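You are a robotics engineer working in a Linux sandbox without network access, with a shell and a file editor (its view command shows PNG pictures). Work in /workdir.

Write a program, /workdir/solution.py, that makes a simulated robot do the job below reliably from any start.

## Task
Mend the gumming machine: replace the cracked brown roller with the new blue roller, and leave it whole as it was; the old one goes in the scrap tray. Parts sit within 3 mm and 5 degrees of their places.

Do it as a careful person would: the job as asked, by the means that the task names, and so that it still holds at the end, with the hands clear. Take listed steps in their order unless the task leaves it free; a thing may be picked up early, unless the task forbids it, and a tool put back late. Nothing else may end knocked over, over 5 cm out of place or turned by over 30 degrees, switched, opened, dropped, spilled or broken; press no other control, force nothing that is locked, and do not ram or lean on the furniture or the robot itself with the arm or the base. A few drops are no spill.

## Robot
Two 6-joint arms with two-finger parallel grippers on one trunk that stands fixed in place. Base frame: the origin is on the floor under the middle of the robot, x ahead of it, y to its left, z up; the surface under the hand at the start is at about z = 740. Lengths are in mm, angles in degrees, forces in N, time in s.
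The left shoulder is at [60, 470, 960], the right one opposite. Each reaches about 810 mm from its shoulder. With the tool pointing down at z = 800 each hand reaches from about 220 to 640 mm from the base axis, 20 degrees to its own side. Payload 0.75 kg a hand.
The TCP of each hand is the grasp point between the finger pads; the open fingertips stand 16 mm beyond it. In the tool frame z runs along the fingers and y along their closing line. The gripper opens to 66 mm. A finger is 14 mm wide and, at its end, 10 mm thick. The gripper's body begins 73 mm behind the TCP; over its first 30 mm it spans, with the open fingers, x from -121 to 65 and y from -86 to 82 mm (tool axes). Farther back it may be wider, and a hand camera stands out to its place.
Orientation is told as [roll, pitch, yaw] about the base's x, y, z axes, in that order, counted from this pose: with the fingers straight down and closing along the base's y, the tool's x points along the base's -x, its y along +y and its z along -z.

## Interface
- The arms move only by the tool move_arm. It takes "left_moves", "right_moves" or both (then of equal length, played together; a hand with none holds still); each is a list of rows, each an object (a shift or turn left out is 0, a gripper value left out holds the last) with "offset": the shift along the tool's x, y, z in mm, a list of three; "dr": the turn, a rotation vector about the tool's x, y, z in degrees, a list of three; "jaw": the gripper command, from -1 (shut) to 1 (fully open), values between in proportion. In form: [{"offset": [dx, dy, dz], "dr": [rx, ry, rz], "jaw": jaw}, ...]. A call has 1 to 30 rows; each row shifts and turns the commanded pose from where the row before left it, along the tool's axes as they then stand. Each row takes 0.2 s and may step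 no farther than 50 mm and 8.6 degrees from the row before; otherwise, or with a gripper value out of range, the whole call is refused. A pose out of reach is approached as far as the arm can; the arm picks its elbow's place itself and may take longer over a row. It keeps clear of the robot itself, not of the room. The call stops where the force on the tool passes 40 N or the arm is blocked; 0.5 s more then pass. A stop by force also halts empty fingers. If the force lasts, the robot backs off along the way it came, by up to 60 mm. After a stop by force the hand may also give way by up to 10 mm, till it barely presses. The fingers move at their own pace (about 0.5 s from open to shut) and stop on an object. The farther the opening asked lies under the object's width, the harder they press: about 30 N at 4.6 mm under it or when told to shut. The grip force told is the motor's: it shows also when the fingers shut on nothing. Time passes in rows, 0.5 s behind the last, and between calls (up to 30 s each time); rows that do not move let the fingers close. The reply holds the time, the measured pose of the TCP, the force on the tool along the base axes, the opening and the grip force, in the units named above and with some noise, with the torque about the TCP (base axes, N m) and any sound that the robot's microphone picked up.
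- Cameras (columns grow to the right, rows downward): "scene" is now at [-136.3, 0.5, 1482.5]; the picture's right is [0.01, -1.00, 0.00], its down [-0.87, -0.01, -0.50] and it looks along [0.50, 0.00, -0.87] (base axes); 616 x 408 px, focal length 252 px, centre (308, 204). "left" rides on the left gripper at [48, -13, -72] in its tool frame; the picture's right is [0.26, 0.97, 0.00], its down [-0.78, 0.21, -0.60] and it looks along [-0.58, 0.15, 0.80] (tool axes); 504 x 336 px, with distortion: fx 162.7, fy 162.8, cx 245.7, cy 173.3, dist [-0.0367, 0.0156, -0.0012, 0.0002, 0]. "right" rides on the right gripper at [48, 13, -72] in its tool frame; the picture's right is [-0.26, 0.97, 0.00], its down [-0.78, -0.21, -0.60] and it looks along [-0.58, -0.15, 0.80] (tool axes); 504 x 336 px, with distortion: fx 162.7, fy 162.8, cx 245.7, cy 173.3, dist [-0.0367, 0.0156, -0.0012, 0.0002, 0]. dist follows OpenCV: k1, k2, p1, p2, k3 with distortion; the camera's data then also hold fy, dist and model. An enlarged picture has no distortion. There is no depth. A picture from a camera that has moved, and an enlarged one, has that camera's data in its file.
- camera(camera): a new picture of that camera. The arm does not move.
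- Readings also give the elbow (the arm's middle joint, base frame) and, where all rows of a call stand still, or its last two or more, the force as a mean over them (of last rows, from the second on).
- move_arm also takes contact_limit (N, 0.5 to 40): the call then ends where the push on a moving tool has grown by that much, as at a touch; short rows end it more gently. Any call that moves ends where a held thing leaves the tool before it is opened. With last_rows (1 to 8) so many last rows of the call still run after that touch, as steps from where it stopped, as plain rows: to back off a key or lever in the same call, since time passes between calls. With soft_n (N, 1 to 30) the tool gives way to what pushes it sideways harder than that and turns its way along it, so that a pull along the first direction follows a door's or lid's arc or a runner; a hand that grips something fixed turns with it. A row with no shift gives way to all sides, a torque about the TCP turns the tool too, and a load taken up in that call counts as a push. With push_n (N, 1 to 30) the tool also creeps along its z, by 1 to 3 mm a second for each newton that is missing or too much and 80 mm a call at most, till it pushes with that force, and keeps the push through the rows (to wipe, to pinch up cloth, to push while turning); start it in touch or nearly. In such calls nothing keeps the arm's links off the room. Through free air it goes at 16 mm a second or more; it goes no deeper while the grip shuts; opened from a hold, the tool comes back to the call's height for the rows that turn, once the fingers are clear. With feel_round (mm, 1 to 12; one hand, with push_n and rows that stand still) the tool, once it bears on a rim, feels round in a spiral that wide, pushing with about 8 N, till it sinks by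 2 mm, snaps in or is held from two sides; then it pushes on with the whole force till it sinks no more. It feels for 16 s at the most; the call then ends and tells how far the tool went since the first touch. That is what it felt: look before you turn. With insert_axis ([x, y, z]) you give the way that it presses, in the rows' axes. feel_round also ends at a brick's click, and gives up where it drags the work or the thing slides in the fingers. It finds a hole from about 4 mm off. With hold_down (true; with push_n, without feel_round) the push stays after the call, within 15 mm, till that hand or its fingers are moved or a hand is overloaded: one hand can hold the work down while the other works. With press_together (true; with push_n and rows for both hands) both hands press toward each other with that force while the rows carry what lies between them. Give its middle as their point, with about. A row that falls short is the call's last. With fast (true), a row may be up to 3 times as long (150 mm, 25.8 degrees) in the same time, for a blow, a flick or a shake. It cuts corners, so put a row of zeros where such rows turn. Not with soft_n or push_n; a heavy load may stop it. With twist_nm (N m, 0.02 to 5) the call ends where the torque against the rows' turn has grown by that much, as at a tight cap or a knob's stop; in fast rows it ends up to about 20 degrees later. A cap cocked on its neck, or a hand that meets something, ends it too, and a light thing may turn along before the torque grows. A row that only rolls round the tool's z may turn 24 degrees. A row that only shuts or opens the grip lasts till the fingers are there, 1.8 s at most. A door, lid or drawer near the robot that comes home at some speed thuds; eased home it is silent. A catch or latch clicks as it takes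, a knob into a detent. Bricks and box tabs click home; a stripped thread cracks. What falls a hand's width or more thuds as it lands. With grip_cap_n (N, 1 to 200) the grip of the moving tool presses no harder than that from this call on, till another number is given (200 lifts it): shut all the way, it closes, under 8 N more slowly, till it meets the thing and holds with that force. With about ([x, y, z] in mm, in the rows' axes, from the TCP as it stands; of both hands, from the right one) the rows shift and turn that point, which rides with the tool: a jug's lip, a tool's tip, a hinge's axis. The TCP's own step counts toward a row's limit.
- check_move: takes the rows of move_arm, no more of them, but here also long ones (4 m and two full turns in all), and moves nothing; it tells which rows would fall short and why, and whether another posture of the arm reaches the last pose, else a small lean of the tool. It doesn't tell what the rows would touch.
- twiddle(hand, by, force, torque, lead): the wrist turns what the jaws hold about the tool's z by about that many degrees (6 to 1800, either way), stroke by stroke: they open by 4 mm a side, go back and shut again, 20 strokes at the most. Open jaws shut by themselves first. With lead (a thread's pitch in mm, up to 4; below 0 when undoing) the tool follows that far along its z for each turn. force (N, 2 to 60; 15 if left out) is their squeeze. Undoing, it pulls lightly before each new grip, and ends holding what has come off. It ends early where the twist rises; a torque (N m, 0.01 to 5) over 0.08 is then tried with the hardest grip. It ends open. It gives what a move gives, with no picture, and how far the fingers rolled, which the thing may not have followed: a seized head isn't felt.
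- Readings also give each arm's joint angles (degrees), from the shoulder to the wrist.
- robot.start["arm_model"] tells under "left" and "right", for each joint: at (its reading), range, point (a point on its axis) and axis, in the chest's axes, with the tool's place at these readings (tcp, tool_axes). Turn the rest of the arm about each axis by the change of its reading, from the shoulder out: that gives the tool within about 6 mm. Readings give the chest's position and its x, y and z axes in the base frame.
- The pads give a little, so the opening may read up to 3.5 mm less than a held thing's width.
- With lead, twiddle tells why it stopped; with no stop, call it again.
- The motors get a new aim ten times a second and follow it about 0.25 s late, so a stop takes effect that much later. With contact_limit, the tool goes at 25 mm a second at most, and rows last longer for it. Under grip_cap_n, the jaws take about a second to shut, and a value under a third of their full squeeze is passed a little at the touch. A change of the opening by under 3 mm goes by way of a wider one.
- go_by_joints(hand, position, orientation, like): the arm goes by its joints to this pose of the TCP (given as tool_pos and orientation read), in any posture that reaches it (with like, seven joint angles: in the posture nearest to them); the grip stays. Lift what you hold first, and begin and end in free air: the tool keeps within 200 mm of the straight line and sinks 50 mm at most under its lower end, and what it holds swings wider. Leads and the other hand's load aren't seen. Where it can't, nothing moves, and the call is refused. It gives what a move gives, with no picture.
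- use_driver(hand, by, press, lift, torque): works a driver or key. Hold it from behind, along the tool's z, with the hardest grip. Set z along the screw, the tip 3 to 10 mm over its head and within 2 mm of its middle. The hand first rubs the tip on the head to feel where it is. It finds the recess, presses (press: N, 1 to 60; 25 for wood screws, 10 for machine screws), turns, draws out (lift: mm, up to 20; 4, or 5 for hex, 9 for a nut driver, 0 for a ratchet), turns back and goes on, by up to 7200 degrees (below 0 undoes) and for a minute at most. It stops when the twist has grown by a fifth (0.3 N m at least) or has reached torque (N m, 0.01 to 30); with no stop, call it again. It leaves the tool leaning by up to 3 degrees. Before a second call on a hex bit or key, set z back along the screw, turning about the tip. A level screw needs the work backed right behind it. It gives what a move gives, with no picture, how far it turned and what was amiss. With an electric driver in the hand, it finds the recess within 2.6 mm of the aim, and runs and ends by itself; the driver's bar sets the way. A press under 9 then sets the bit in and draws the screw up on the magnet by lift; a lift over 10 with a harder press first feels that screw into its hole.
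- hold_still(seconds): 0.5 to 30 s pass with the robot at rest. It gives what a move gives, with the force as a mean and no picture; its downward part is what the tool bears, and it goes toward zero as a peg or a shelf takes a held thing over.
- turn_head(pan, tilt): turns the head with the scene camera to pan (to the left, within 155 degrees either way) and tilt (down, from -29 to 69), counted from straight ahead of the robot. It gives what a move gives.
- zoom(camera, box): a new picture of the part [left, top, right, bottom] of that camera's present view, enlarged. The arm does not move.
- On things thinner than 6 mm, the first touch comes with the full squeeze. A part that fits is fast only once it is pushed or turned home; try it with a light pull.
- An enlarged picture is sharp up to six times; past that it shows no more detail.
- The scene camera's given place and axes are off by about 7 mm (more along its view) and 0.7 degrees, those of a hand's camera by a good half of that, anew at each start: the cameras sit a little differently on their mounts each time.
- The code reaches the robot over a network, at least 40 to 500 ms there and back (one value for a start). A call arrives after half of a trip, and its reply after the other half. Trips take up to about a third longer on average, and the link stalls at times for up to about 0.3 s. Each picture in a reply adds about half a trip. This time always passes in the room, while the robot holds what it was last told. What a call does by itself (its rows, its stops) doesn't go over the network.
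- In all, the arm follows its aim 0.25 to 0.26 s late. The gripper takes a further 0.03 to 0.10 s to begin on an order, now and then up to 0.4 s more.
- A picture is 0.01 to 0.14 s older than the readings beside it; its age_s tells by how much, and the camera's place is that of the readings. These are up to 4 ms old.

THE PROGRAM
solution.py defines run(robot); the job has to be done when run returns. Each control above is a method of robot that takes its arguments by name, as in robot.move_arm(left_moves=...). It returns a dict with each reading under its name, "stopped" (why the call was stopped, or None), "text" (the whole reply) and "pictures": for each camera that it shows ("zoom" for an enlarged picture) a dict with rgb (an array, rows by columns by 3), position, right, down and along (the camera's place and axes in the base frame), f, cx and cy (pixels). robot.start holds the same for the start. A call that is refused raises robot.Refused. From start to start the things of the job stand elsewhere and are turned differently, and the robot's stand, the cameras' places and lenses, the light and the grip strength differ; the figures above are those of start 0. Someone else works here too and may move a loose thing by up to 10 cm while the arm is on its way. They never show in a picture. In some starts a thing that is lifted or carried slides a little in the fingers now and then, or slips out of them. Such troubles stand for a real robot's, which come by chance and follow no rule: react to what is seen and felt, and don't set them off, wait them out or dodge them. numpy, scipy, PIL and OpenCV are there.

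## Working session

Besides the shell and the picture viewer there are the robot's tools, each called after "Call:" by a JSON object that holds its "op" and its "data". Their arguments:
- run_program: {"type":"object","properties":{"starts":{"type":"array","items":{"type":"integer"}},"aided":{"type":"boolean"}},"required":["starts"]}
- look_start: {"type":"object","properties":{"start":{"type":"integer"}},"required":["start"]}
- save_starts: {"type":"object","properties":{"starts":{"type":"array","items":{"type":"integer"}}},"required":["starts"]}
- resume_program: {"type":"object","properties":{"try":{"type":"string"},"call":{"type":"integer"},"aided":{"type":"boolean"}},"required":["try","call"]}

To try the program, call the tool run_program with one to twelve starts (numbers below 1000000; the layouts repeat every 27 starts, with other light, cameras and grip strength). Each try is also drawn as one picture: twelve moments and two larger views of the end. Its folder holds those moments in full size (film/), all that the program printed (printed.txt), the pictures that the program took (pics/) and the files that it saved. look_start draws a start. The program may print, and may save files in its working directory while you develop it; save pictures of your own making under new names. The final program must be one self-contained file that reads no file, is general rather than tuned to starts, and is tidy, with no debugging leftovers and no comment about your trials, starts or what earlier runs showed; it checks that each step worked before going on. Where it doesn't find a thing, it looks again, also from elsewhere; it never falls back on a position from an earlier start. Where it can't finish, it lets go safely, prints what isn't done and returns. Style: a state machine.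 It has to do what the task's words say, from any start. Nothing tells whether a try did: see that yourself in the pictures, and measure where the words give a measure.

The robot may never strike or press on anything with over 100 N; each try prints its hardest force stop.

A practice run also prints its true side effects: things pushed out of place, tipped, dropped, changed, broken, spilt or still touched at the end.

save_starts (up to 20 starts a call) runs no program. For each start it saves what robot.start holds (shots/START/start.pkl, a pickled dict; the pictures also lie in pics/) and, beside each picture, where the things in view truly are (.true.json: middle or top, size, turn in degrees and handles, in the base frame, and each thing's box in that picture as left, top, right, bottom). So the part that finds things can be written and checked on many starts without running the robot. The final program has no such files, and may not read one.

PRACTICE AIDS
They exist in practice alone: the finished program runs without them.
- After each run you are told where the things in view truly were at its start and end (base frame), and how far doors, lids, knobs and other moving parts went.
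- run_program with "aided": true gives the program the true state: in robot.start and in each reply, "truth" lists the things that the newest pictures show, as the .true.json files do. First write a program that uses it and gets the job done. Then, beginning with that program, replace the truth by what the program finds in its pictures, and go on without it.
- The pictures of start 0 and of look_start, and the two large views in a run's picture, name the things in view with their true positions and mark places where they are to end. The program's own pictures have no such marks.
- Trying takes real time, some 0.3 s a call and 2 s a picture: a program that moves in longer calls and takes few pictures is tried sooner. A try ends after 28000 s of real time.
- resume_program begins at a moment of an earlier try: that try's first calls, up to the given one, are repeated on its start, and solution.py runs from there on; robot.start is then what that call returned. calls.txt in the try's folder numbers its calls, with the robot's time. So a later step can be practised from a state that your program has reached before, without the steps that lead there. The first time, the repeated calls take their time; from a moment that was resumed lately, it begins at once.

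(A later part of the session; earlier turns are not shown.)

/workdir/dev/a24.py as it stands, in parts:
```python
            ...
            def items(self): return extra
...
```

```bash
cd /workdir/dev; awk '$1>=176 && $1<=206' ../runs/028_start147/log.txt | grep -v "ste0.[0-4]" | cut -c1-170 | head -50; grep -h "move steel" ../runs/02[78]_start*/log.txt | awk '{print $5,$7}' | tr '\n' ';'; echo; for d in ../runs/02[78]_start*; do echo -n "$(basename $d) "; grep -m1 "move steel" $d/log.txt | sed 's/ \+/ /g' | cut -c1-150; done
```

```text
181   fit [168] steel roller sc 0.50 ste0.52/72 bra0.24/12 x [ -7.5  31.  -13.2 -12.1  -6.6] err[-408.  2484.8  801.7   69.9] 0.2s
181   fit [170] steel roller sc 0.58 ste0.59/91 bra0.09/7 x [-13.1  -9.1  -2.4  -3.1  -0.9] err[-403.8 2446.8  792.6   57.5] 0.2s
181   fit [175] steel roller sc 0.83 ste0.89/31 x [-19.   -2.6  -3.8  -1.   -0.1] err[-387.7 2423.3  743.2   58.3] 0.2s
181   fit [176] steel roller sc 0.52 ste0.53/70 bra0.26/12 x [ -7.4  31.9 -13.4 -11.3  -6.2] err[-408.1 2485.7  802.    70.4] 0.2s
181   fit [178] steel roller sc 0.59 ste0.61/89 bra0.09/6 x [-13.1  -9.1  -2.5  -3.1  -1. ] err[-403.7 2446.8  792.5   57.5] 0.2s
185   fit [187] steel roller sc 0.00  x [-2.5  6.2  1.6  1.8 -0.6] err[-521.7 3003.4  748.6   57.8] 0.1s
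185   fit [188] steel roller sc 0.00  x [-2.5  6.2  1.6  1.8 -0.6] err[-519.1 2882.3  800.1   54.3] 0.1s
185   fit [189] steel roller sc 0.00  x [-2.5  6.2  1.6  1.8 -0.6] err[-519.1 2883.5  798.8   56.1] 0.1s
185   fit [190] steel roller sc 0.00  x [-2.5  6.2  1.6  1.8 -0.6] err[-519.3 2884.5  796.6   57.8] 0.1s
185   fit [191] steel roller sc 0.00  x [-2.5  6.2  1.6  1.8 -0.6] err[-519.5 2884.6  794.2   59.5] 0.1s
185   fit [192] steel roller sc 0.00  x [-2.5  6.2  1.6  1.8 -0.6] err[-519.6 2884.   792.4   61. ] 0.1s
185   fit [193] steel roller sc 0.00  x [-4.3  5.1  0.3  2.2 -0.5] err[-523.5 3002.4  747.3   58. ] 0.1s
185   fit [194] steel roller sc 0.00  x [-4.3  5.1  0.3  2.2 -0.5] err[-520.9 2882.4  798.4   54.4] 0.1s
185   fit [195] steel roller sc 0.00  x [-4.3  5.1  0.3  2.2 -0.5] err[-521.  2883.1  797.1   56.2] 0.1s
185   fit [196] steel roller sc 0.00  x [-4.3  5.1  0.3  2.2 -0.5] err[-521.2 2883.4  795.3   58. ] 0.1s
185   fit [197] steel roller sc 0.00  x [-4.3  5.1  0.3  2.2 -0.5] err[-521.3 2883.1  793.4   59.6] 0.1s
185   fit [198] steel roller sc 0.00  x [-4.3  5.1  0.3  2.2 -0.5] err[-521.4 2882.2  792.    61.2] 0.1s
186   fit [199] steel roller sc 0.00  x [-2.5  6.2  1.6  1.8 -0.6] err[-516.9 2955.   748.6   65.3] 0.1s
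186   fit [200] steel roller sc 0.00  x [-2.5  6.2  1.6  1.8 -0.6] err[-515.8 2841.1  800.    76.1] 0.1s
186   fit [201] steel roller sc 0.00  x [-2.5  6.2  1.6  1.8 -0.6] err[-515.8 2842.7  798.7   70.8] 0.1s
186   fit [202] steel roller sc 0.00  x [-2.5  6.2  1.6  1.8 -0.6] err[-515.4 2844.   796.6   65.3] 0.1s
186   fit [203] steel roller sc 0.00  x [-2.5  6.2  1.6  1.8 -0.6] err[-514.9 2844.4  794.3   59.8] 0.1s
186   fit [204] steel roller sc 0.00  x [-2.5  6.2  1.6  1.8 -0.6] err[-514.3 2844.2  792.6   54.2] 0.1s
186   fit [205] steel roller sc 0.00  x [-4.3  5.1  0.3  2.2 -0.5] err[-518.6 2953.7  747.3   65.5] 0.1s
186   fit [206] steel roller sc 0.00  x [-4.3  5.1  0.3  2.2 -0.5] err[-517.6 2840.5  798.3   76.3] 0.1s
186   fit [207] steel roller sc 0.00  x [-4.3  5.1  0.3  2.2 -0.5] err[-517.5 2841.8  797.1   70.9] 0.1s
186   fit [208] steel roller sc 0.00  x [-4.3  5.1  0.3  2.2 -0.5] err[-517.2 2842.7  795.3   65.5] 0.1s
186   fit [209] steel roller sc 0.00  x [-4.3  5.1  0.3  2.2 -0.5] err[-516.7 2842.9  793.4   59.9] 0.1s
186   fit [210] steel roller sc 0.00  x [-4.3  5.1  0.3  2.2 -0.5] err[-516.3 2842.7  792.1   54.4] 0.1s
187   fit [211] steel roller sc 0.82 ste0.87/32 x [19.  -0.   2.6 -0.1  0.6] err[-409.4 2456.1  749.6   59.1] 0.2s
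187   fit [217] steel roller sc 0.53 ste0.55/76 bra0.00/8 x [17.3 27.3  3.9 -2.   0.1] err[-432.3 2432.6  832.9   58.6] 0.2s
187   fit [219] steel roller sc 0.73 ste0.76/45 x [-7.2  4.8 -3.3  0.5  2.2] err[-449.1 2430.9  795.3   72.4] 0.1s
187   fit [224] steel roller sc 0.57 ste0.59/77 bra0.00/10 x [17.3 27.2  4.3 -2.  -0. ] err[-432.3 2432.5  833.3   58.4] 0.2s
187   fit [225] steel roller sc 0.54 ste0.56/55 bra0.00/13 x [-0.8 -0.8 -0.   0.1 -1.2] err[-455.8 2438.8  817.1   63. ] 0.2s
187   fit [226] steel roller sc 0.54 ste0.56/55 bra0.00/13 x [-0.8 -0.8 -0.   0.1 -1.2] err[-455.8 2438.8  817.1   63. ] 0.2s
187   fit [227] steel roller sc 0.54 ste0.56/55 bra0.00/13 x [-0.8 -0.8 -0.   0.1 -1.2] err[-455.8 2438.8  817.1   63. ] 0.2s
187   fit [228] steel roller sc 0.54 ste0.56/55 bra0.00/13 x [-0.8 -0.8 -0.   0.1 -1.2] err[-455.8 2438.8  817.1   63. ] 0.3s
189 CHOOSE 
189  move steel roller right cost 34.7 take [-46.5  -7.   83.2 -92.4  20.2   9.6] put [-160.1  136.6   21.6   90.     0.3   30. ] 6.7s
189 REACH ('steel roller', 'right')
191   fit [229] machine sc 0.73 ste0.52/49 mac0.81/118 bro0.81/37 bra0.09/10 x [-0.2  0.4  0.2  0.2 -0.3 -0.2]  0.7s
193     nudge [-74.4  -5.3 144.4] miss [-3.8  0.3 -4.4 -0.9  0.6 -0.1] lift 0.0 op 49.8
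194     nudge [-72.7  -5.3 145.2] miss [-2.1  0.4 -3.7 -0.6  0.5 -0.2] lift 0.0 op 49.8
195   fit [230] steel roller sc 0.65 ste0.63/30 mac0.69/102 bro0.56/27 x [ 0.1 -0.1 -0.7 -0.2  0.4  0.  -2.1 -0.3 -0.5 -2.9  1.3] err[-451.2 2430.5  794.6   73.9] 0.8s
197   fit [231] steel roller sc 0.63 ste0.60/26 mac0.67/112 bro0.52/24 x [ 0.2 -0.  -0.3  0.1  0.3 -0.1 -0.7  0.  -0.7 -0.9  0.7] err[-451.9 2430.8  794.    74.7] 0.9s
198   not slid steel roller [0. 0. 0.] err[-451.9 2430.8  794.    74.7]
199   fit [232] tray sc 0.66 tra0.69/51 x [ 0.1 -0.3  0.1] err[ 1.  -1.4  0.4] 0.1s
199   fit [233] rest sc 0.82 res0.83/132 x [-0.  0.  0.] err[  0.    0.5 -10.   -0.1] 0.3s
199   fit [234] blue roller sc 0.66 blu0.74/17 bra0.69/6 x [-0. -0. -0.] err[-1.4 -0.1 -0.   0.2] 0.1s
199   fit [235] pipe sc 0.72 pip0.74/60 x [-0.   0.   0.1] err[-1.6  0.   0.   0.5] 0.1s
left 13.2;left 25.6;right 2.5;right 22.0;right 4.3;right 17.0;left 3.5;left 13.5;left 8.1;right 12.3;right 2.1;left 6.8;left 8.1;left 13.1;left 30.9;right 2.5;left 4.6;left 5.3;left 4.5;left 15.9;left 12.9;left 3.0;left 1.9;right 12.1;right 2.3;left 18.7;right 3.5;right 12.1;right 2.3;right 17.7;right 34.7;right 30.1;left 6.8;left 6.2;right 32.0;right 33.2;left 7.3;right 32.1;left 6.4;left 5.7;right 17.4;right 17.5;left 19.6;left 18.5;left 4.7;right 18.0;left 6.7;left 5.8;right 17.6;right 18.1;right 17.7;right 18.1;right 18.2;right 18.1;left 18.5;right 17.8;right 17.7;left 18.3;right 17.7;left 18.2;right 17.7;right 17.6;right 17.8;left 18.3;right 18.2;right 17.7;right 17.6;right 17.8;left 7.2;right 21.0;left 19.6;left 5.6;left 6.0;right 29.8;left 6.7;right 28.4;right 28.4;right 13.4;right 2.1;right 6.3;left 8.0;left 4.7;right 19.7;right 4.2;right 11.8;right 2.4;right 13.1;right 2.5;right 15.5;right 3.2;right 11.2;right 2.1;right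 14.0;right 3.0;left 3.5;left 2.3;right 28.6;right 4.5;right 4.4;
027_start113 131 move steel roller left cost 13.2 take [ -2.6 -0.7 84.8 -89.5 23. -16. ] put [ 22.1 331.1 31.8 -90.3 -0.2 -16. ] 5.7s
027_start123 136 move steel roller right cost 22.0 take [-0. -9. 83.7 89.7 0. 0. ] put [ -49. -330.1 19.7 -0. 0. 0. ] 6.6s
027_start126 138 move steel roller right cost 17.0 take [-1.2 1.9 84.5 90.2 11.9 8. ] put [-100. 1.9 20.7 90. 0. 8. ] 7.1s
027_start137 133 move steel roller left cost 13.5 take [ -2.6 -0.7 84.8 -89.2 23. -16. ] put [ 7.1 286.3 31.8 -105.7 -4.5 -15.3] 6.1s
027_start138 137 move steel roller right cost 12.3 take [ 0. 1.9 84.7 90.3 0. 8. ] put [-100. 1.9 20.7 90. 0. 8. ] 6.7s
027_start139 128 move steel roller left cost 6.8 take [ -2.6 -0.7 84.8 -90.2 23. -16. ] put [ 44.1 341.1 31.8 -75.2 4.1 -15.4] 1.3s
027_start140 135 move steel roller left cost 13.1 take [ -2.6 -0.7 84.8 -90.5 23. -16. ] put [ 21.8 331.7 31.8 -91.1 -0.2 -16. ] 6.2s
027_start141 138 move steel roller left cost 4.6 take [ -2.3 -1.9 84.2 -90. 23.8 -8. ] put [ 45.7 311.2 31.2 -83.2 1. -7.9] 1.3s
027_start142 137 move steel roller left cost 15.9 take [ -2.6 -0.7 84.8 -89.5 23. -16. ] put [ 87.1 227.5 31.8 -96.8 -2. -15.9] 5.6s
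027_start143 136 move steel roller left cost 3.0 take [ -0. -1.9 84.7 -89.8 -0. -8. ] put [ 59.4 339.7 31.2 -80. 1.4 -7.9] 6.6s
027_start144 134 move steel roller right cost 12.1 take [-0. 1.9 84.7 90.3 0. 8. ] put [-100. 1.9 20.7 90. 0. 8. ] 8.0s
027_start145 137 move steel roller left cost 18.7 take [ -1.2 -1.9 84.5 -90.2 11.9 -8. ] put [-100. 28.1 20.7 -90. 0. -8. ] 7.2s
028_start146 139 move steel roller right cost 12.1 take [ 0. 1.9 84.7 89.9 -0. 8. ] put [-100. -13.1 20.7 90. -0. 8. ] 8.3s
028_start147 137 move steel roller right cost 17.7 take [ 0. 1.9 84.7 90.5 0. 8. ] put [-160. 106.9 20.7 90. 0.1 8. ] 1.2s
028_start148 129 move steel roller right cost 13.4 take [-0. 1.9 84.7 90. 0. 8. ] put [-100. 1.9 20.7 90. -0. 8. ] 8.5s
028_start149 132 move steel roller left cost 8.0 take [ -1.2 -1.9 84.5 -90.2 11.9 -8. ] put [-99.7 281.2 31.2 104.4 -2. 7.7] 6.3s
028_start150 129 move steel roller right cost 19.7 take [ 0. 3. 83.7 90. 0. 0. ] put [ -17. -330. 19.7 -0. 0. 0. ] 7.1s
028_start151 140 move steel roller right cost 11.8 take [ 0. 3. 83.7 90.3 0. 0. ] put [-100. 3. 19.7 90. 0. 0. ] 6.8s
028_start152 138 move steel roller right cost 13.1 take [ 0. 1.9 84.7 89.8 0. 8. ] put [-100. 1.9 20.7 90. -0. 8. ] 9.2s
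028_start153 142 move steel roller right cost 15.5 take [ 0. 12.7 85.3 90.1 0. 16. ] put [-100. 12.7 21.3 90. 0. 16. ] 8.0s
028_start154 130 move steel roller right cost 11.2 take [ 0. 1.9 84.7 89.9 -0. 8. ] put [-100. 16.9 20.7 90. -0. 8. ] 8.1s
028_start162 135 move steel roller right cost 14.0 take [ 0. 1.9 84.7 89.8 -0. 8. ] put [-109.7 1.8 20.7 80. 1.4 7.9] 7.3s
028_start163 133 move steel roller left cost 3.5 take [ 0. -1.9 84.7 -89.9 -0. -8. ] put [ 15.7 309.5 31.2 84.1 0.8 8. ] 6.1s
028_start177 137 move steel roller right cost 28.6 take [ 0. 24.6 85.6 90.4 0. 23. ] put [-169.8 294.6 21.6 90. 0.2 23. ] 5.6s
```

```bash
cd /workdir/dev; awk '$1>=171 && $1<=177' ../runs/021_start30/log.txt | grep "steel" | cut -c1-170 | tail -22; echo; awk '$1>=148 && $1<=154' ../runs/026_start121/log.txt | grep "steel" | cut -c1-170 | tail -22; echo; grep "steel roller sc" ../runs/028_start147/log.txt | grep "ste0.[5-9]" | awk '$1>206' | cut -c1-150 | awk '{print $1,$8,$9}' | uniq | tr '\n' ';' | cut -c1-3000
```

```text
177   fit [62] steel roller sc 0.46 ste0.48/37 x [-11.9 -11.4  -4.6  -2.8   2.8] err[ 45.9 -13.8 -60.6   2.9] 0.3s
177   fit [63] steel roller sc 0.42 ste0.43/110 bra0.00/23 x [-7.7 -1.6 -3.6 -1.7 -1.6] err[ 10.    1.1 -11.9  25.7] 0.3s
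177   fit [64] steel roller sc 0.49 ste0.50/84 bra0.00/13 x [ -8.9 -10.9  -2.   -2.1  -1.8] err[ 10.9  -7.4 -13.   12.7] 0.3s
177   fit [65] steel roller sc 0.64 ste0.65/94 bra0.00/4 x [-11.   -6.    0.6  -1.5  -1.4] err[ 6.  -1.7 -7.4 -1.3] 0.2s
177   fit [66] steel roller sc 0.41 ste0.42/52 bra0.00/4 x [-16.3  -5.3  -7.6  -4.3   4.4] err[ -0.6   1.4 -13.8  -9.8] 0.2s
177   fit [67] steel roller sc 0.47 ste0.48/104 bra0.10/21 x [ -4.9 -21.4  -6.4   2.9   2.7] err[  2.6 -12.9  -3.4 -24.3] 0.3s
177   fit [68] steel roller sc 0.50 ste0.51/101 x [-9.1 -1.5 -1.5 -2.3 -0.1] err[-9.1 -1.5 -0.5 -0.1] 0.2s
177   fit [69] steel roller sc 0.53 ste0.57/27 x [-21.7  -6.7  -9.   -2.7   3.1] err[ 36.2  -9.1 -65.    3.1] 0.2s
177   fit [70] steel roller sc 0.42 ste0.42/109 bra0.00/23 x [-8.9 -9.4 -2.5 -0.7 -0.5] err[ 12.3  -6.  -14.7  26.9] 0.3s
177   fit [71] steel roller sc 0.52 ste0.53/81 bra0.00/13 x [ -8.7 -12.7  -2.1  -0.5  -0.4] err[ 11.5  -9.1 -13.7  14.2] 0.3s
177   fit [72] steel roller sc 0.33 ste0.34/46 x [-10.1 -10.2  -3.7  -3.4   3.7] err[  6.9  -5.8 -11.7   3.8] 0.2s
177   fit [73] steel roller sc 0.61 ste0.62/74 bra0.00/8 x [-7.5 -4.9 -3.5  1.3  0.9] err[  8.3   0.8 -10.  -13.6] 0.2s
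177   fit [74] steel roller sc 0.37 ste0.38/92 bra0.03/17 x [-12.3  -6.4  -8.6  -2.1   0.4] err[  1.6   1.4 -12.6 -26.8] 0.3s
177   fit [75] steel roller sc 0.52 ste0.53/101 x [-9.1 -1.5 -1.6 -2.4 -0. ] err[-9.1 -1.5 -0.6 -0. ] 0.3s
177   fit [76] steel roller sc 0.54 ste0.55/86 x [-0.2 -1.6  0.1 -0.  -0. ] err[-1.  -2.7  0.8  0.3] 0.2s
177   pose steel roller [-1.  -2.7 78.8] 0.2 err[-1.  -2.7  0.8  0.3]
177  move steel roller right cost 18.1 take [-1.1 -0.8 84.5 90.2 -0.   8. ] put [-120.3   46.8   20.7  100.    -1.4    7.9] 6.2s
177 REACH ('steel roller', 'right')

154   fit [61] steel roller sc 0.62 ste0.67/24 x [-21.3  -5.1  -8.9  -2.5   3.1] err[ 34.9  -9.2 -65.9   3.5] 0.2s
154   fit [62] steel roller sc 0.61 ste0.63/88 bra0.00/16 x [-15.   -5.5  -8.   -2.7  -3.8] err[  2.7  -5.2 -18.6  23.5] 0.3s
154   fit [63] steel roller sc 0.62 ste0.64/75 bra0.00/8 x [-15.9 -10.3  -6.5   0.1  -0.9] err[  2.2  -9.1 -18.2  14.1] 0.3s
154   fit [64] steel roller sc 0.67 ste0.69/98 bra0.06/4 x [-10.2  -4.    1.7  -1.3  -1.5] err[ 5.4 -1.3 -7.3 -1.1] 0.3s
154   fit [65] steel roller sc 0.19 ste0.20/78 bra0.00/7 x [-0.3 -3.6 -0.6  2.9 -4. ] err[ 14.4  -0.7  -8.6 -18.1] 0.3s
154   fit [66] steel roller sc 0.13 ste0.13/108 bra0.00/24 x [-0.3 -6.8 -1.5  4.1 -2.3] err[ 12.3  -3.1  -7.1 -29.4] 0.3s
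154   fit [67] steel roller sc 0.38 ste0.39/119 bra0.03/20 x [-14.3  19.   -7.3   1.3   0.1] err[-56.5  30.9  51.7   0.5] 0.4s
154   fit [68] steel roller sc 0.38 ste0.39/82 x [-13.9  -4.6  -6.2  -2.    2.5] err[-13.9  -5.6  -6.2   2.5] 0.3s
154   fit [69] steel roller sc 0.81 ste0.85/42 x [-15.5  -0.9  -6.6   0.4  -0.6] err[ 40.6  -4.9 -63.6  -0.1] 0.2s
154   fit [70] steel roller sc 0.57 ste0.58/91 bra0.00/16 x [-12.3  10.7 -10.3  -4.2  -5.4] err[ -2.    9.6 -12.9  21.9] 0.3s
154   fit [71] steel roller sc 0.65 ste0.66/73 bra0.00/8 x [-15.8  -9.1  -6.6  -0.7  -1.6] err[  2.   -8.  -17.9  13.3] 0.3s
154   fit [72] steel roller sc 0.42 ste0.44/56 x [-9.5 -5.4 -3.8 -2.7  3.4] err[  6.1  -2.8 -12.8   3.9] 0.3s
154   fit [73] steel roller sc 0.61 ste0.63/72 bra0.05/6 x [-7.  -5.2 -2.   1.9  1. ] err[  7.3  -1.   -9.5 -13. ] 0.3s
154   fit [74] steel roller sc 0.46 ste0.47/95 bra0.00/18 x [-6.2  0.4 -3.1  0.7 -0.2] err[  9.4   4.4 -11.9 -27. ] 0.3s
154   fit [75] steel roller sc 0.13 ste0.13/119 bra0.13/23 x [ 5.  15.6  1.   3.3 -1.9] err[-37.2  27.7  60.   -1.4] 0.3s
154   fit [76] steel roller sc 0.46 ste0.47/82 bra0.00/4 x [-5.6 -1.6 -2.2 -2.2  3. ] err[-5.6 -2.6 -2.2  3. ] 0.3s
154   fit [77] steel roller sc 0.64 ste0.65/95 x [-0.2 -1.4  0.1 -0.  -0. ] err[-0.7 -2.  -0.1 -0.4] 0.3s
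154   pose steel roller [-0.7 -1.  78.9] -0.8 err[-0.7 -2.  -0.1 -0.4]
154  move steel roller right cost 21.7 take [-0.7  2.  83.6 89.2  0.   0. ] put [-110.     3.    19.7   90.     0.     0. ] 6.0s
154 REACH ('steel roller', 'right')

223 ste0.60/92 bra0.29/9;223 ste0.54/101 bra0.19/14;231 ste0.52/38 mac0.81/140;250 ste0.52/110 bra0.00/18;257 ste0.85/38 x;257 ste0.59/98 bra0.22/9;257 ste0.62/47 bra0.00/9;257 ste0.55/102 bra0.20/14;265 ste0.50/60 mac0.77/163;267 ste0.55/62 mac0.71/128;272 ste0.51/55 mac0.75/166;281 ste0.62/46 mac0.66/150;285 ste0.56/44 mac0.66/147;301 ste0.51/25 bra0.00/4;301 ste0.50/25 bra0.00/4;304 ste0.52/117 bra0.01/14;305 ste0.51/119 bra0.00/23;309 ste0.62/61 bra0.00/9;309 ste0.57/81 bra0.05/11;311 ste0.62/46 bra0.00/7;311 ste0.52/76 bra0.15/14;311 ste0.58/94 bra0.21/9;311 ste0.85/33 x;311 ste0.51/84 bra0.17/14;311 ste0.52/99 bra0.10/12;317 ste0.62/40 mac0.80/135;336 ste0.52/110 bra0.00/14;343 ste0.81/31 x;343 ste0.69/31 x;349 ste0.67/76 bra0.03/11;349 ste0.78/41 x;349 ste0.70/76 bra0.00/9;349 ste0.54/92 bra0.00/16;356 ste0.59/53 mac0.85/126;358 ste0.57/54 mac0.86/141;361 ste0.62/54 mac0.84/135;364 ste0.60/52 mac0.86/142;387 ste0.67/49 x;387 ste0.69/52 x;401 ste0.51/63 mac0.70/97;407 ste0.53/68 mac0.69/103;433 ste0.58/36 x;433 ste0.58/93 bra0.22/10;440 ste0.57/59 mac0.82/125;462 ste0.50/49 mac0.83/105;464 ste0.65/24 mac0.86/107;466 ste0.55/56 mac0.86/99;470 ste0.63/39 mac0.84/97;473 ste0.50/52 mac0.89/84;476 ste0.54/33 mac0.85/109;478 ste0.56/31 mac0.85/112;485 ste0.52/44 mac0.86/100;488 ste0.55/37 mac0.84/106;499 ste0.55/42 mac0.87/89;502 ste0.52/49 mac0.88/84;506 ste0.63/36 mac0.90/102;521 ste0.59/34 mac0.83/99;533 ste0.51/55 mac0.88/80;535 ste0.56/45 mac0.87/83;539 ste0.52/47 mac0.88/82;544 ste0.55/35 mac0.80/98;555 ste0.50/47 mac0.88/100;557 ste0.52/45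 mac0.88/104;560 ste0.54/48 mac0.83/78;562 ste0.59/41 mac0.83/78;579 ste0.50/106 bra0.00/14;580 ste0.50/111 bra0.00/14;586 ste0.63/62 bra0.00/9;586 ste0.52/83 bra0.00/14;587 ste0.81/38 x;587 ste0.57/95 bra0.20/9;587 ste0.80/44 bra0.00/3;593 ste0.50/61 mac0.83/128;600 ste0.57/47 mac0.65/132;620 ste0.62/55 bra0.00/14;620 ste0.53/111 bra0.00/15;621 ste0.51/134 bra0.00/27;625 ste0.56/86 bra0.09/11;625 ste0.50/91 bra0.04/15;625 ste0.64/58 x;633 ste0.63/13 mac0.87/175;636 ste0.56/16 mac0.86/180;640 ste0.58/17 mac0.91/150;678 ste0.52/69 bra0.03/14;679 ste0.51/83 bra0.00/10;680 ste0.62/55 bra0.00/14;685 ste0.66/54 x;685 ste0.62/60 bra0.00/6;685 ste0.50/95 bra0.06/19;685 ste0.65/55 x;686 ste0.82/35 x;686 ste0.54/92 bra0.16/14;686 ste0.63/93 bra0.09/8;686 ste0.85/36 x;686 ste0.51/80 bra0.16/14;686 ste0.54/92 bra0.17/14;701 ste0.59/47 mac0.64/131;711 ste0.57/38 mac0.80/154;714 ste0.57/32 mac0.82/147;717 ste0.60/32 mac0.80/138;
```

```bash
cd /workdir/dev; cat p4_vision.py | sed -n 150,282p; cat a73.py; cat a48.py
```

```text
        colour = sum(sample(self.view.rgb, line + share * span[:, None]) for share in (-0.4, -0.2, 0, 0.2, 0.4)) / 5
        rise = ndimage.gaussian_filter1d(colour, 1.5, axis=1, order=1)
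        level = ndimage.gaussian_filter1d(colour.mean(2), 4, axis=1) + 0.3
        contrast = np.linalg.norm(rise, axis=2) * 5 / level
        inner, outer = np.roll(colour, 4, 1), np.roll(colour, -4, 1)
        suits = np.ones_like(contrast)
        for material in set(self.material):
            rows = self.material == material
            within = likeness(material, inner[rows])
            without = likeness(material, outer[rows])
            same = (self.beyond[rows] == material)[:, None]
            if material in COLOURED:
                suits[rows] = np.where(same, 0.5 * within * without, np.clip(1.5 * (within - without), 0, 1))
            elif material == 'white':
                suits[rows] = 0.4 * likeness('metal', inner[rows]) + 0.6 * np.clip(1.5 * (within - without), 0, 1)
            else:
                suits[rows] = 0.7 * within
            if material != 'black':
                suits[rows] *= 1 - 0.8 * likeness('black', outer[rows])
        for material in set(self.beyond) & set(COLOURED):
            rows = (self.beyond == material) & (self.material != material)
            suits[rows] *= 0.4 + 0.6 * likeness(material, outer[rows])
        valid = self.view.inside(line, 2) & (np.abs(offsets) <= np.maximum(reach, 2)[:, None])
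        self.hidden = (self.material != 'black') & (likeness('black', inner[:, 26]) > 0.5)
        return offsets, contrast * valid, contrast / (contrast + 0.12) * suits * valid

    def matches(self, reach):
        """The best edge near each point: its offset in pixels and its quality."""
        offsets, contrast, score = self.evidence(reach)
        left, right = np.roll(contrast, 1, 1), np.roll(contrast, -1, 1)
        peak = (contrast >= left) & (contrast > right) & (left > 0) & (right > 0)
        near = np.exp(-0.5 * (offsets / np.maximum(0.6 * reach, 1.5)[:, None]) ** 2)
        best = np.argmax(score * peak * near, 1)
        at = np.arange(len(best)), best
        shift = 0.5 * (left[at] - right[at]) / np.minimum(left[at] - 2 * contrast[at] + right[at], -1e-9)
        return offsets[at] + np.clip(shift, -0.5, 0.5) * (offsets[:, 1] - offsets[:, 0]), (score * peak)[at]


class Fit:
    """Fits unknowns x (each with a prior spread about 0) so that the shapes meet the views.
    place(x) gives the pose of each shape and each camera by name; shapes that aren't fitted only hide others.
    For each shape and each material, count tells how much edge should show, and support which share of it does."""

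    def __init__(self, views, shapes, fitted, place, spread, rough=True, seed=0):
        self.views, self.shapes, self.fitted = views, shapes, fitted
        self.spread = np.asarray(spread, float)
        self.place = lambda u: place(u * self.spread)
        self.u = np.zeros(len(self.spread))
        self.random = np.random.default_rng(seed)
        scatter = np.eye(len(self.u))
        if rough:
            scatter = self.search_colours(scatter)
        self.search_edges(scatter)
        self.refine()
        self.frames = self.place(self.u)
        borne_out = sum(self.support[name] * self.count[name] for name in fitted)
        self.score = borne_out / (sum(self.count[name] for name in fitted) + 2)

    def merit(self, name):
        """How much of the views a shape explains, less what it claims in vain."""
        return self.count[name] * (self.support[name] - 0.3)

    def edges(self):
        frames = self.place(self.u)
        nudged = [self.place(self.u + 1e-3 * d) for d in np.eye(len(self.u))]
        sets = [Edges(view, self.shapes, self.fitted, frames, nudged) for view in self.views]
        return [e for e in sets if len(e.pixel)]

    def anneal(self, score, scatter, mean, count=400):
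        """One round of a random search: the mean and scatter of the best changes tried."""
        tried = mean + self.random.standard_normal((count, len(self.u))) @ scatter.T
        tried[0] = mean
        value = score(tried)
        value -= 0.01 * np.ptp(value) * np.sum((self.u + tried) ** 2, 1) / np.sqrt(len(self.u))
        best = tried[np.argsort(-value)[:count // 12]]
        centre = np.average(best, 0, np.linspace(1, 0.1, len(best)))
        return centre, np.linalg.cholesky(0.65 * np.cov(best.T).reshape(len(mean), -1) + 0.35 * scatter @ scatter.T)

    def search_colours(self, scatter):
        """Finds the unknowns roughly, by the colours. Returns the scatter that is left."""
        scatter = scatter * 1.3
        for _ in range(3):
            sets, mean = self.edges(), np.zeros(len(self.u))
            for _ in range(4):
                blurs = [np.clip(0.6 * np.median(np.linalg.norm(e.slope @ scatter, axis=1)), 1.5, 14) for e in sets]
                mean, scatter = self.anneal(
                    lambda tried: sum((e.rough_scores(tried, b) for e, b in zip(sets, blurs)), np.zeros(len(tried))),
                    scatter, mean)
            self.u = self.u + mean
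        return np.linalg.cholesky(2 * scatter @ scatter.T + 0.01 * np.eye(len(self.u)))

    def search_edges(self, scatter):
        """Finds the unknowns more closely, by the edges within that scatter."""
        sets, mean = self.edges(), np.zeros(len(self.u))
        if not sets:
            return
        slope, weight = np.vstack([e.slope for e in sets]), np.concatenate([e.weight for e in sets])
        reach = np.clip(3 * np.linalg.norm(slope @ scatter, axis=1), 4, 40)
        parts = np.split(reach, np.cumsum([len(e.pixel) for e in sets])[:-1])
        offsets, _, table = map(np.vstack, zip(*[e.evidence(r) for e, r in zip(sets, parts)]))
        pitch, rows = offsets[:, 1] - offsets[:, 0], np.arange(len(table))
        for blur in (4, 4, 3, 3, 2, 2, 1.5, 1.5, 1, 1, 1, 1):
            soft = ndimage.gaussian_filter1d(table, blur, axis=1, mode='constant')

            def score(tried):
                return soft[rows, np.clip(np.rint(tried @ slope.T / pitch).astype(int) + 26, 0, 52)] @ weight
            mean, scatter = self.anneal(score, scatter, mean)
        self.u = self.u + mean

    def refine(self):
        """Fits the nearest edges by robust least squares, and counts how many of them are met."""
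        self.information = np.eye(len(self.u))
        self.support, self.count = defaultdict(float), defaultdict(float)
        for width in (8, 5, 3.5):
            sets = self.edges()
            if not sets:
                return
            offset, quality = map(np.concatenate, zip(*[e.matches(np.full(len(e.pixel), width)) for e in sets]))
            slope, weight = np.vstack([e.slope for e in sets]), np.concatenate([e.weight for e in sets])
            noise = np.concatenate([np.hypot(0.6, 0.25 * e.view.f[0] / e.place[:, 2]) for e in sets])
            change = np.zeros(len(self.u))
            for scale in (width / 2, width / 3, 1.2, 1, 1):
                miss = (offset - slope @ change) / noise
                trust = weight * quality / (1 + (miss / scale) ** 2) ** 2 / noise ** 2 / 2
                self.information = slope.T @ (slope * trust[:, None]) + np.eye(len(self.u))
                change = np.linalg.solve(self.information, slope.T @ (trust * offset) - self.u)
            self.u = self.u + change
        met = ramp(quality, 0.05, 0.3) * ramp(np.abs(offset - slope @ change) / noise, 3, 1.5)
        shown = weight * ~np.concatenate([e.hidden for e in sets])
        for labels in (np.concatenate([e.owner for e in sets]), np.concatenate([e.material for e in sets])):
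            for label in set(labels):
                self.count[label] = float(shown[labels == label].sum())
                self.support[label] = float((met * shown)[labels == label].sum() / (self.count[label] + 2))
exec(open('a48.py').read().split("if __name__")[0])
for a in [(26,113,174,'steel roller'),(26,113,337,'steel roller'),(26,123,188,'steel roller'),(26,123,333,'steel roller')]: replay_find(*a)
for n in (122,):
    D,W=state_at(26,126,n); L=[L for L in D['looks'] if L['n']<=n][-1]; h=W.hands['right']; h.held='pipe'; h.grip=L['hands']['right']['grip']
    h.grip=h.grip@pose(Z*1.5); W.now(); M=inv(W.poses['machine'])
    m=plan(W,'pipe',False,{}); print(m and (m.cost,(M@m.place)[:3,3],m.opening))
exec(open('off4.py').read())
import os
F=last_fits()
def first_survey(run,s):
    for l in open(f'/workdir/runs/{run:03d}_start{s}/log.txt'):
        m=re.match(r'(\d+)   pose ',l)
        if m: return int(m[1])
def replay_find(run,s,n,name):
    "find a part anew in the survey that ended at call n, with the close pictures which that survey took"
    D0,W0=state_at(run,s,first_survey(run,s)); W0.map_bench(D0['wide'])
    D,W=state_at(run,s,n); W.backdrop=W0.backdrop; W.snap=lambda *a:D['wide']; W.overview(); was=W.poses.pop(name,None); M=inv(W.poses['machine'])
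    Z_=[x for x in D['log'][:n] if x[0] in('zoom','camera')]; closes=[view_of(W,D['pic'](k)) for k in range(D['k'],len(Z_))]
    def snap(cam,pts,margin=1.25):
        ok=[v for v in closes if v.inside(v.pixels(apply(inv(W.camera('scene')),pts))).mean()>0.85]
        return max(ok or closes[:1],key=lambda v:v.f[0])
    print([(M@g)[:2,3].round().tolist() for g in W.guesses(name,D['wide'],{'roller':22,'pipe':9,'cap':12}[kind_of(name)])])
    W.snap=snap; del F[:]; r=W.find(name,D['wide'])
    best=sorted(F,key=lambda f:-f.count[name]*(f.support[name]-.3))[:4]
    print(run,s,n,name,r,(M@W.poses[name])[:3,3] if r else '', 'tilt %.0f'%np.degrees(np.arccos(W.poses[name][2,2])) if r else '','was',None if was is None else (M@was)[:3,3],' | '.join('%.2f/%d brass %.2f/%d'%(f.support[name],f.count[name],f.support['brass'],f.count['brass']) for f in best),flush=True)
    return D,W
if __name__=='__main__':
  for a in [(20,42,162,'steel roller'),(20,43,47,'left cap'),(20,28,231,'brown roller'),(20,29,128,'pipe')]: replay_find(*a)
  for s in (31,33,39,36):
    L=open(f'/workdir/runs/020_start{s}/log.txt').read().split('\n'); name=None
    for l in L:
        m=re.match(r'\d+ INJECTED ([a-z ]+) \[',l)
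        if m: name=m[1]
        m=name and re.match(r'(\d+)   pose '+name,l)
        if m: replay_find(20,s,int(m[1]),name); name=None
```

```bash
cd /workdir/dev; awk '$1>=395 && $1<=480' ../runs/028_start163/log.txt | sed 's/ \+/ /g' | cut -c1-190 | grep -v "tray\|rest sc" | head -120
```

```text
395 creep [-0.3 1.6 99.4] miss [-0.3 1.6 -1.5 -0. 0.5 0.1] lift 3.1 op 29.6
396 creep [-0.4 1.5 92.4] miss [-0.4 1.5 -1.1 -0.5 0.2 0. ] lift 4.5 op 29.6
397 creep [ 0.3 0.7 90.5] miss [ 0.2 0.8 4. -0.8 0.2 0.1] lift 5.1 op 29.6
398 creep [ 0.3 0.8 87.2] miss [ 0.2 0.9 1.2 -0.8 0.3 0.1] lift 3.7 op 29.5
399 creep [ 0. 0.8 86.6] miss [-0. 0.8 0.7 -0.2 -0.3 0.2] lift 3.8 op 29.5
400 nudge [-0.3 1. 87.7] miss [-0.3 1. 1.8 -0. -0.2 0.2] lift 4.5 op 29.5
401 nudge [ 0. 0.7 87.4] miss [-0. 0.7 1.5 -0.1 -0.3 0. ] lift 4.5 op 29.5
402 nudge [ 0.4 0.7 87. ] miss [ 0.4 0.7 1.1 -0.1 -0.4 0. ] lift 4.5 op 29.5
403 nudge [ 0.3 0.7 85.7] miss [ 0.3 0.7 -0.2 -0.2 -0.4 0. ] lift 4.5 op 29.5
404 creep [ 0.1 0.6 82.3] miss [ 0. 0.6 -0.4 -0.4 -0.6 0.1] lift 4.5 op 29.5
405 creep [ 0.1 0.5 82.2] miss [ 0. 0.5 2.9 -0.4 -0.6 0.1] lift 4.8 op 29.5
406 creep [ 0.3 0.5 82.2] miss [ 0.2 0.5 3. -0.4 -0.6 0.1] lift 3.7 op 29.6
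407 creep [ 0.3 0.5 82. ] miss [ 0.2 0.5 2.8 -0.4 -0.6 0.1] lift 2.7 op 29.6
408 creep [ 0.2 0.6 78.7] miss [ 0.1 0.6 -0.3 -0.3 -0.4 0.1] lift 1.7 op 29.6
409 creep [ 0.4 0.6 78.6] miss [ 0.3 0.6 2.9 -0.3 -0.4 0.1] lift 3.0 op 29.5
410 creep [ 0.4 0.6 78.6] miss [ 0.3 0.6 3. -0.4 -0.3 0.1] lift 2.0 op 29.6
411 creep [ 0.5 0.6 78.6] miss [ 0.4 0.6 3. -0.4 -0.3 0.1] lift 0.9 op 29.5
412 creep [ 0.4 0.6 78.6] miss [ 0.3 0.6 2.9 -0.6 -0.1 0.1] lift -0.2 op 29.6
413 creep [ 0.5 0.7 78.6] miss [ 0.4 0.7 3. -0.6 0. 0.1] lift -1.2 op 29.5
414 creep [ 0.6 0.7 78.5] miss [ 0.5 0.7 2.9 -0.7 -0.1 0.1] lift -2.3 op 29.6
414 RELEASE ('steel roller', 'left')
418 SURVEY 
420 fit [133] steel roller sc 0.84 ste0.85/99 x [ 0.1 1. -0.1] err[-0.1 0.7 0.9 0. ] 0.2s
420 fit [134] steel roller sc 0.79 ste0.81/102 x [-0.2 0.1] err[0. 1.7 0.8 0. ] 0.3s
421 fit [137] pipe sc 0.72 pip0.75/60 x [-0.1 -0. 0. ] err[-1.6 -0.4 0. -0.2] 0.4s
421 fit [138] left cap sc 0.74 lef0.85/14 x [-0. 0. -0.] err[-1. 0.2 0. 0.5] 0.3s
421 fit [139] right cap sc 0.64 rig0.73/14 x [-0. -0. -0.] err[-0.3 -1.5 0. 0. ] 0.3s
421 pose brown roller [ 5.6 -250.4 22. ] -102.4 err[-1.4 -0.4 0. -0.5]
421 pose blue roller [-0. -1. 46.] -179.9 err[-0. 0. 0. 0.]
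421 pose steel roller [-0. -1. 79.] -179.9 err[-0. 0. 1. 0.]
421 pose rest [ 14.5 308. 0. ] -5.9 err[ -0.5 -0. -10. 0.1]
421 pose pipe [-130.6 -31.4 9. ] 9.9 err[-1.6 -0.4 0. -0.2]
421 pose left cap [-141. 208.2 12. ] -60.4 err[-1. 0.2 0. 0.5]
421 pose right cap [ -41.3 -346.5 12. ] 0.1 err[-0.3 -1.5 0. 0. ]
421 CHOOSE 
421 move pipe left cost 2.0 take [-132.4 -21.4 19.2 -80.1 1.4 -7.9] put [ -0. 10.1 123.2 -89.9 -0. -8. ] 0.2s
421 REACH ('pipe', 'left')
423 fit [140] machine sc 0.79 blu0.92/26 mac0.70/78 ste0.88/46 x [ 0.1 -0.1 -0. -0.1 -0.2 0.1] 0.6s
425 nudge [-133.2 -20.3 87.8] miss [-0.8 1.1 -1.3 0.5 -0.1 -0. ] lift 0.0 op 50.2
426 fit [141] pipe sc 0.90 blu0.81/14 pip0.94/77 mac0.95/83 ste0.00/5 x [-0.4 0.3 0.8 -0.2 0.2 0. 0.8 -0.1 -0.5 0. 0.1] err[-0.9 -0.3 -0.5 -0.1] 0.7s
428 fit [142] pipe sc 0.90 blu0.71/5 pip0.92/80 mac0.93/67 x [-0.3 0.2 0.2 -0.2 0.3 -0.3 0.1 0.1 -0.1 0. -0.1] err[-0.8 -0.2 -0.6 -0.3] 0.7s
429 not slid pipe [0. 0. 0.] err[-0.8 -0.2 -0.6 -0.3]
430 fit [145] left cap sc 0.74 lef0.84/14 x [ 0. -0. -0.] err[-1. 0.2 0. 0.5] 0.1s
430 fit [146] right cap sc 0.64 rig0.73/14 x [-0. -0. -0.] err[-0.3 -1.5 0. 0. ] 0.1s
430 GRASP ('pipe', 'left')
433 creep [-130.6 -21.5 19.8] miss [ 0.9 -0.3 0.5 -0.1 -0.1 0.1] lift 0.0 op 38.3
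434 creep [-130.4 -21.8 19.8] miss [ 1.2 -0.6 1.3 -0.2 -0.3 0.1] lift -0.0 op 38.3
435 creep [-132.7 -19.3 17. ] miss [-1.1 2. -1.5 0.2 0.1 0.1] lift -0.3 op 38.5
436 LIFT ('pipe', 'left')
437 creep [-130.5 -31.3 13. ] miss [-0.2 -0. -1.2 -0. 0. -0. ] lift 0.5 op 16.6
438 creep [-131.3 -29.8 15.8] miss [-0.9 1.5 -3.1 0.4 0.3 -0.1] lift 0.7 op 16.6
439 creep [-130.5 -31.2 20.7] miss [-0.1 0.1 0.5 0.1 0.1 -0.1] lift 1.7 op 16.6
440 CARRY ('pipe', 'left')
444 fit [147, 148] pipe sc 0.83 mac0.82/385 ste0.81/111 blu0.91/71 pip0.83/231 res0.88/25 bra0.00/4 x [ 0.2 0.1 0.1 -0.4 0.3 0.2 0.2 1.3 0.8 0.2 -0.1 0.1] err[ 0.5 -0.2 0.2 -0.1] 2.7s
445 not slid pipe [0. 0. 0.] err[ 0.4 -0.3 1.2 -0.1]
445 ALIGN ('pipe', 'left')
447 nudge [ 0.6 -1.4 142.7] miss [ 0.6 -1.5 0.8 0.3 0. 0.1] lift 0.5 op 16.6
448 nudge [ -0.8 0.2 142.6] miss [-0.7 0.1 0.7 0.7 0.4 0. ] lift 0.5 op 16.6
449 nudge [ 0.2 -1.1 143.4] miss [ 0.3 -1.2 1.5 0.6 0.4 0. ] lift 0.5 op 16.6
450 nudge [ -0.1 -1.1 143. ] miss [-0. -1.2 1.1 0.6 0.5 0. ] lift 0.5 op 16.6
451 nudge [ 1. -0.6 141.8] miss [ 1.1 -0.7 -0. 0.9 0.2 -0. ] lift 0.5 op 16.6
452 nudge [ 0.9 -0.6 141.7] miss [ 1. -0.7 -0.1 0.9 0.2 -0. ] lift 0.5 op 16.6
454 fit [149, 150] pipe sc 0.84 mac0.86/379 ste0.78/110 blu0.87/71 pip0.81/225 res0.88/25 bra0.00/4 x [ 0.3 -0.1 -0.1 -0.2 0.1 -0. 0. 0.1 0. 0. -0.1 -0. ] err[ 0.2 0.1 -0.3 -0.2] tilt 0/1 2.
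455 nudge [ 2.1 -1.8 140.6] miss [ 2.1 -1.9 -1.3 0.3 -0.3 0.1] lift 0.5 op 16.6
456 nudge [ 1.7 -1.7 145.2] miss [ 1.7 -1.8 3.3 0.5 -0.2 -0.1] lift 0.5 op 16.6
457 nudge [ -1. 1.2 139.2] miss [-0.9 1.1 -2.5 1.1 0.5 -0. ] lift 0.5 op 16.6
458 nudge [ 1.2 -1. 144. ] miss [ 1.3 -1.1 2.2 0.7 0. -0.1] lift 0.5 op 16.6
459 nudge [ 0.4 -0.3 144.2] miss [ 0.5 -0.4 2.4 0.8 0.2 -0.1] lift 0.5 op 16.6
460 nudge [ 0.4 -0.4 144.3] miss [ 0.5 -0.5 2.5 0.8 0.2 -0.1] lift 0.5 op 16.6
462 fit [151, 152] pipe sc 0.83 mac0.85/387 ste0.80/110 blu0.90/70 pip0.81/225 res0.85/25 bra0.00/4 x [-0.1 -0.1 -0. -0.2 0.2 -0.1 0. 0.1 0. -0. -0.1 -0. ] err[ 0.6 0.2 0.2 -0.2] tilt 0/1 2.
463 nudge [ 0.5 -0.8 144.7] miss [ 0.6 -0.8 2.8 0.5 0.1 -0. ] lift 0.5 op 16.6
464 nudge [ 0.7 -0.8 143. ] miss [ 0.7 -0.8 1.2 0.5 0. -0. ] lift 0.5 op 16.6
465 nudge [ 0.6 -0.6 142.5] miss [ 0.6 -0.6 0.7 0.5 0. -0. ] lift 0.5 op 16.6
466 nudge [ 0.5 -0.5 142.5] miss [ 0.5 -0.5 0.7 0.5 0. -0. ] lift 0.5 op 16.6
467 nudge [ 0.5 -0.5 142.5] miss [ 0.5 -0.5 0.7 0.5 0. -0. ] lift 0.5 op 16.6
468 nudge [ 0.6 -0.5 141.5] miss [ 0.6 -0.5 -0.3 0.5 0. -0. ] lift 0.5 op 16.6
470 fit [153, 154] pipe sc 0.83 mac0.86/381 ste0.81/110 blu0.89/71 pip0.79/222 res0.85/25 bra0.00/4 x [-0. -0. -0.1 -0.1 0.2 -0.1 0. 0.2 -0.1 -0. -0.1 -0. ] err[ 0.6 0.2 0.3 -0.2] 2.6s
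471 nudge [ 0. 0.1 141. ] miss [ 0.1 0. -0.8 0.6 0.1 -0.1] lift 0.5 op 16.6
472 nudge [ 0.1 0.4 140.8] miss [ 0.1 0.3 -1. 0.7 -0. 0.2] lift 0.5 op 16.6
473 nudge [ 1.9 -1.5 147. ] miss [ 1.9 -1.6 5.1 0.3 -0.4 0.1] lift 0.5 op 16.6
474 nudge [ 1.1 -0.9 142.6] miss [ 1.1 -1. 0.7 0.3 -0.2 0. ] lift 0.5 op 16.6
475 nudge [ 0.1 -0.7 142.2] miss [ 0.1 -0.8 0.3 0.4 0. 0.1] lift 0.5 op 16.6
476 nudge [ -0. -0.6 142.2] miss [-0. -0.7 0.3 0.4 0. 0.1] lift 0.5 op 16.6
478 fit [155, 156] pipe sc 0.84 mac0.86/383 ste0.80/110 blu0.90/71 pip0.81/224 res0.85/25 bra0.00/4 x [-0.2 -0.2 -0.2 -0.1 0.3 0. 0. -0.2 -0.2 -0. -0.1 -0. ] err[ 0.5 -0.1 -0.2 0. ] 2.2s
479 nudge [ -2.2 1.6 141.8] miss [-2.1 1.5 -0. 1. 0.4 0. ] lift 0.5 op 16.6
480 nudge [ -0.6 0.3 142. ] miss [-0.6 0.2 0.2 0.5 0. 0.1] lift 0.5 op 16.6
```

```bash
cd /workdir/dev; for d in ../runs/02[5-8]_start*; do python - "$d" <<'PY'
import sys,re,collections
c=collections.Counter()
for l in open(sys.argv[1]+'/log.txt'):
    m=re.match(r"\d+ INSERT \('([a-z ]+)', '(\w+)'",l)
    if m: c[m[1]]+=1
x={k:v for k,v in c.items() if v>1}
if x: print(sys.argv[1][8:],x)
PY
done
```

```text
025_start115 {'right cap': 42}
026_start113 {'steel roller': 3}
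026_start115 {'steel roller': 2, 'pipe': 2}
026_start121 {'pipe': 2}
026_start135 {'pipe': 2}
027_start140 {'pipe': 2}
027_start142 {'pipe': 3}
028_start154 {'pipe': 2}
028_start163 {'pipe': 4}
```

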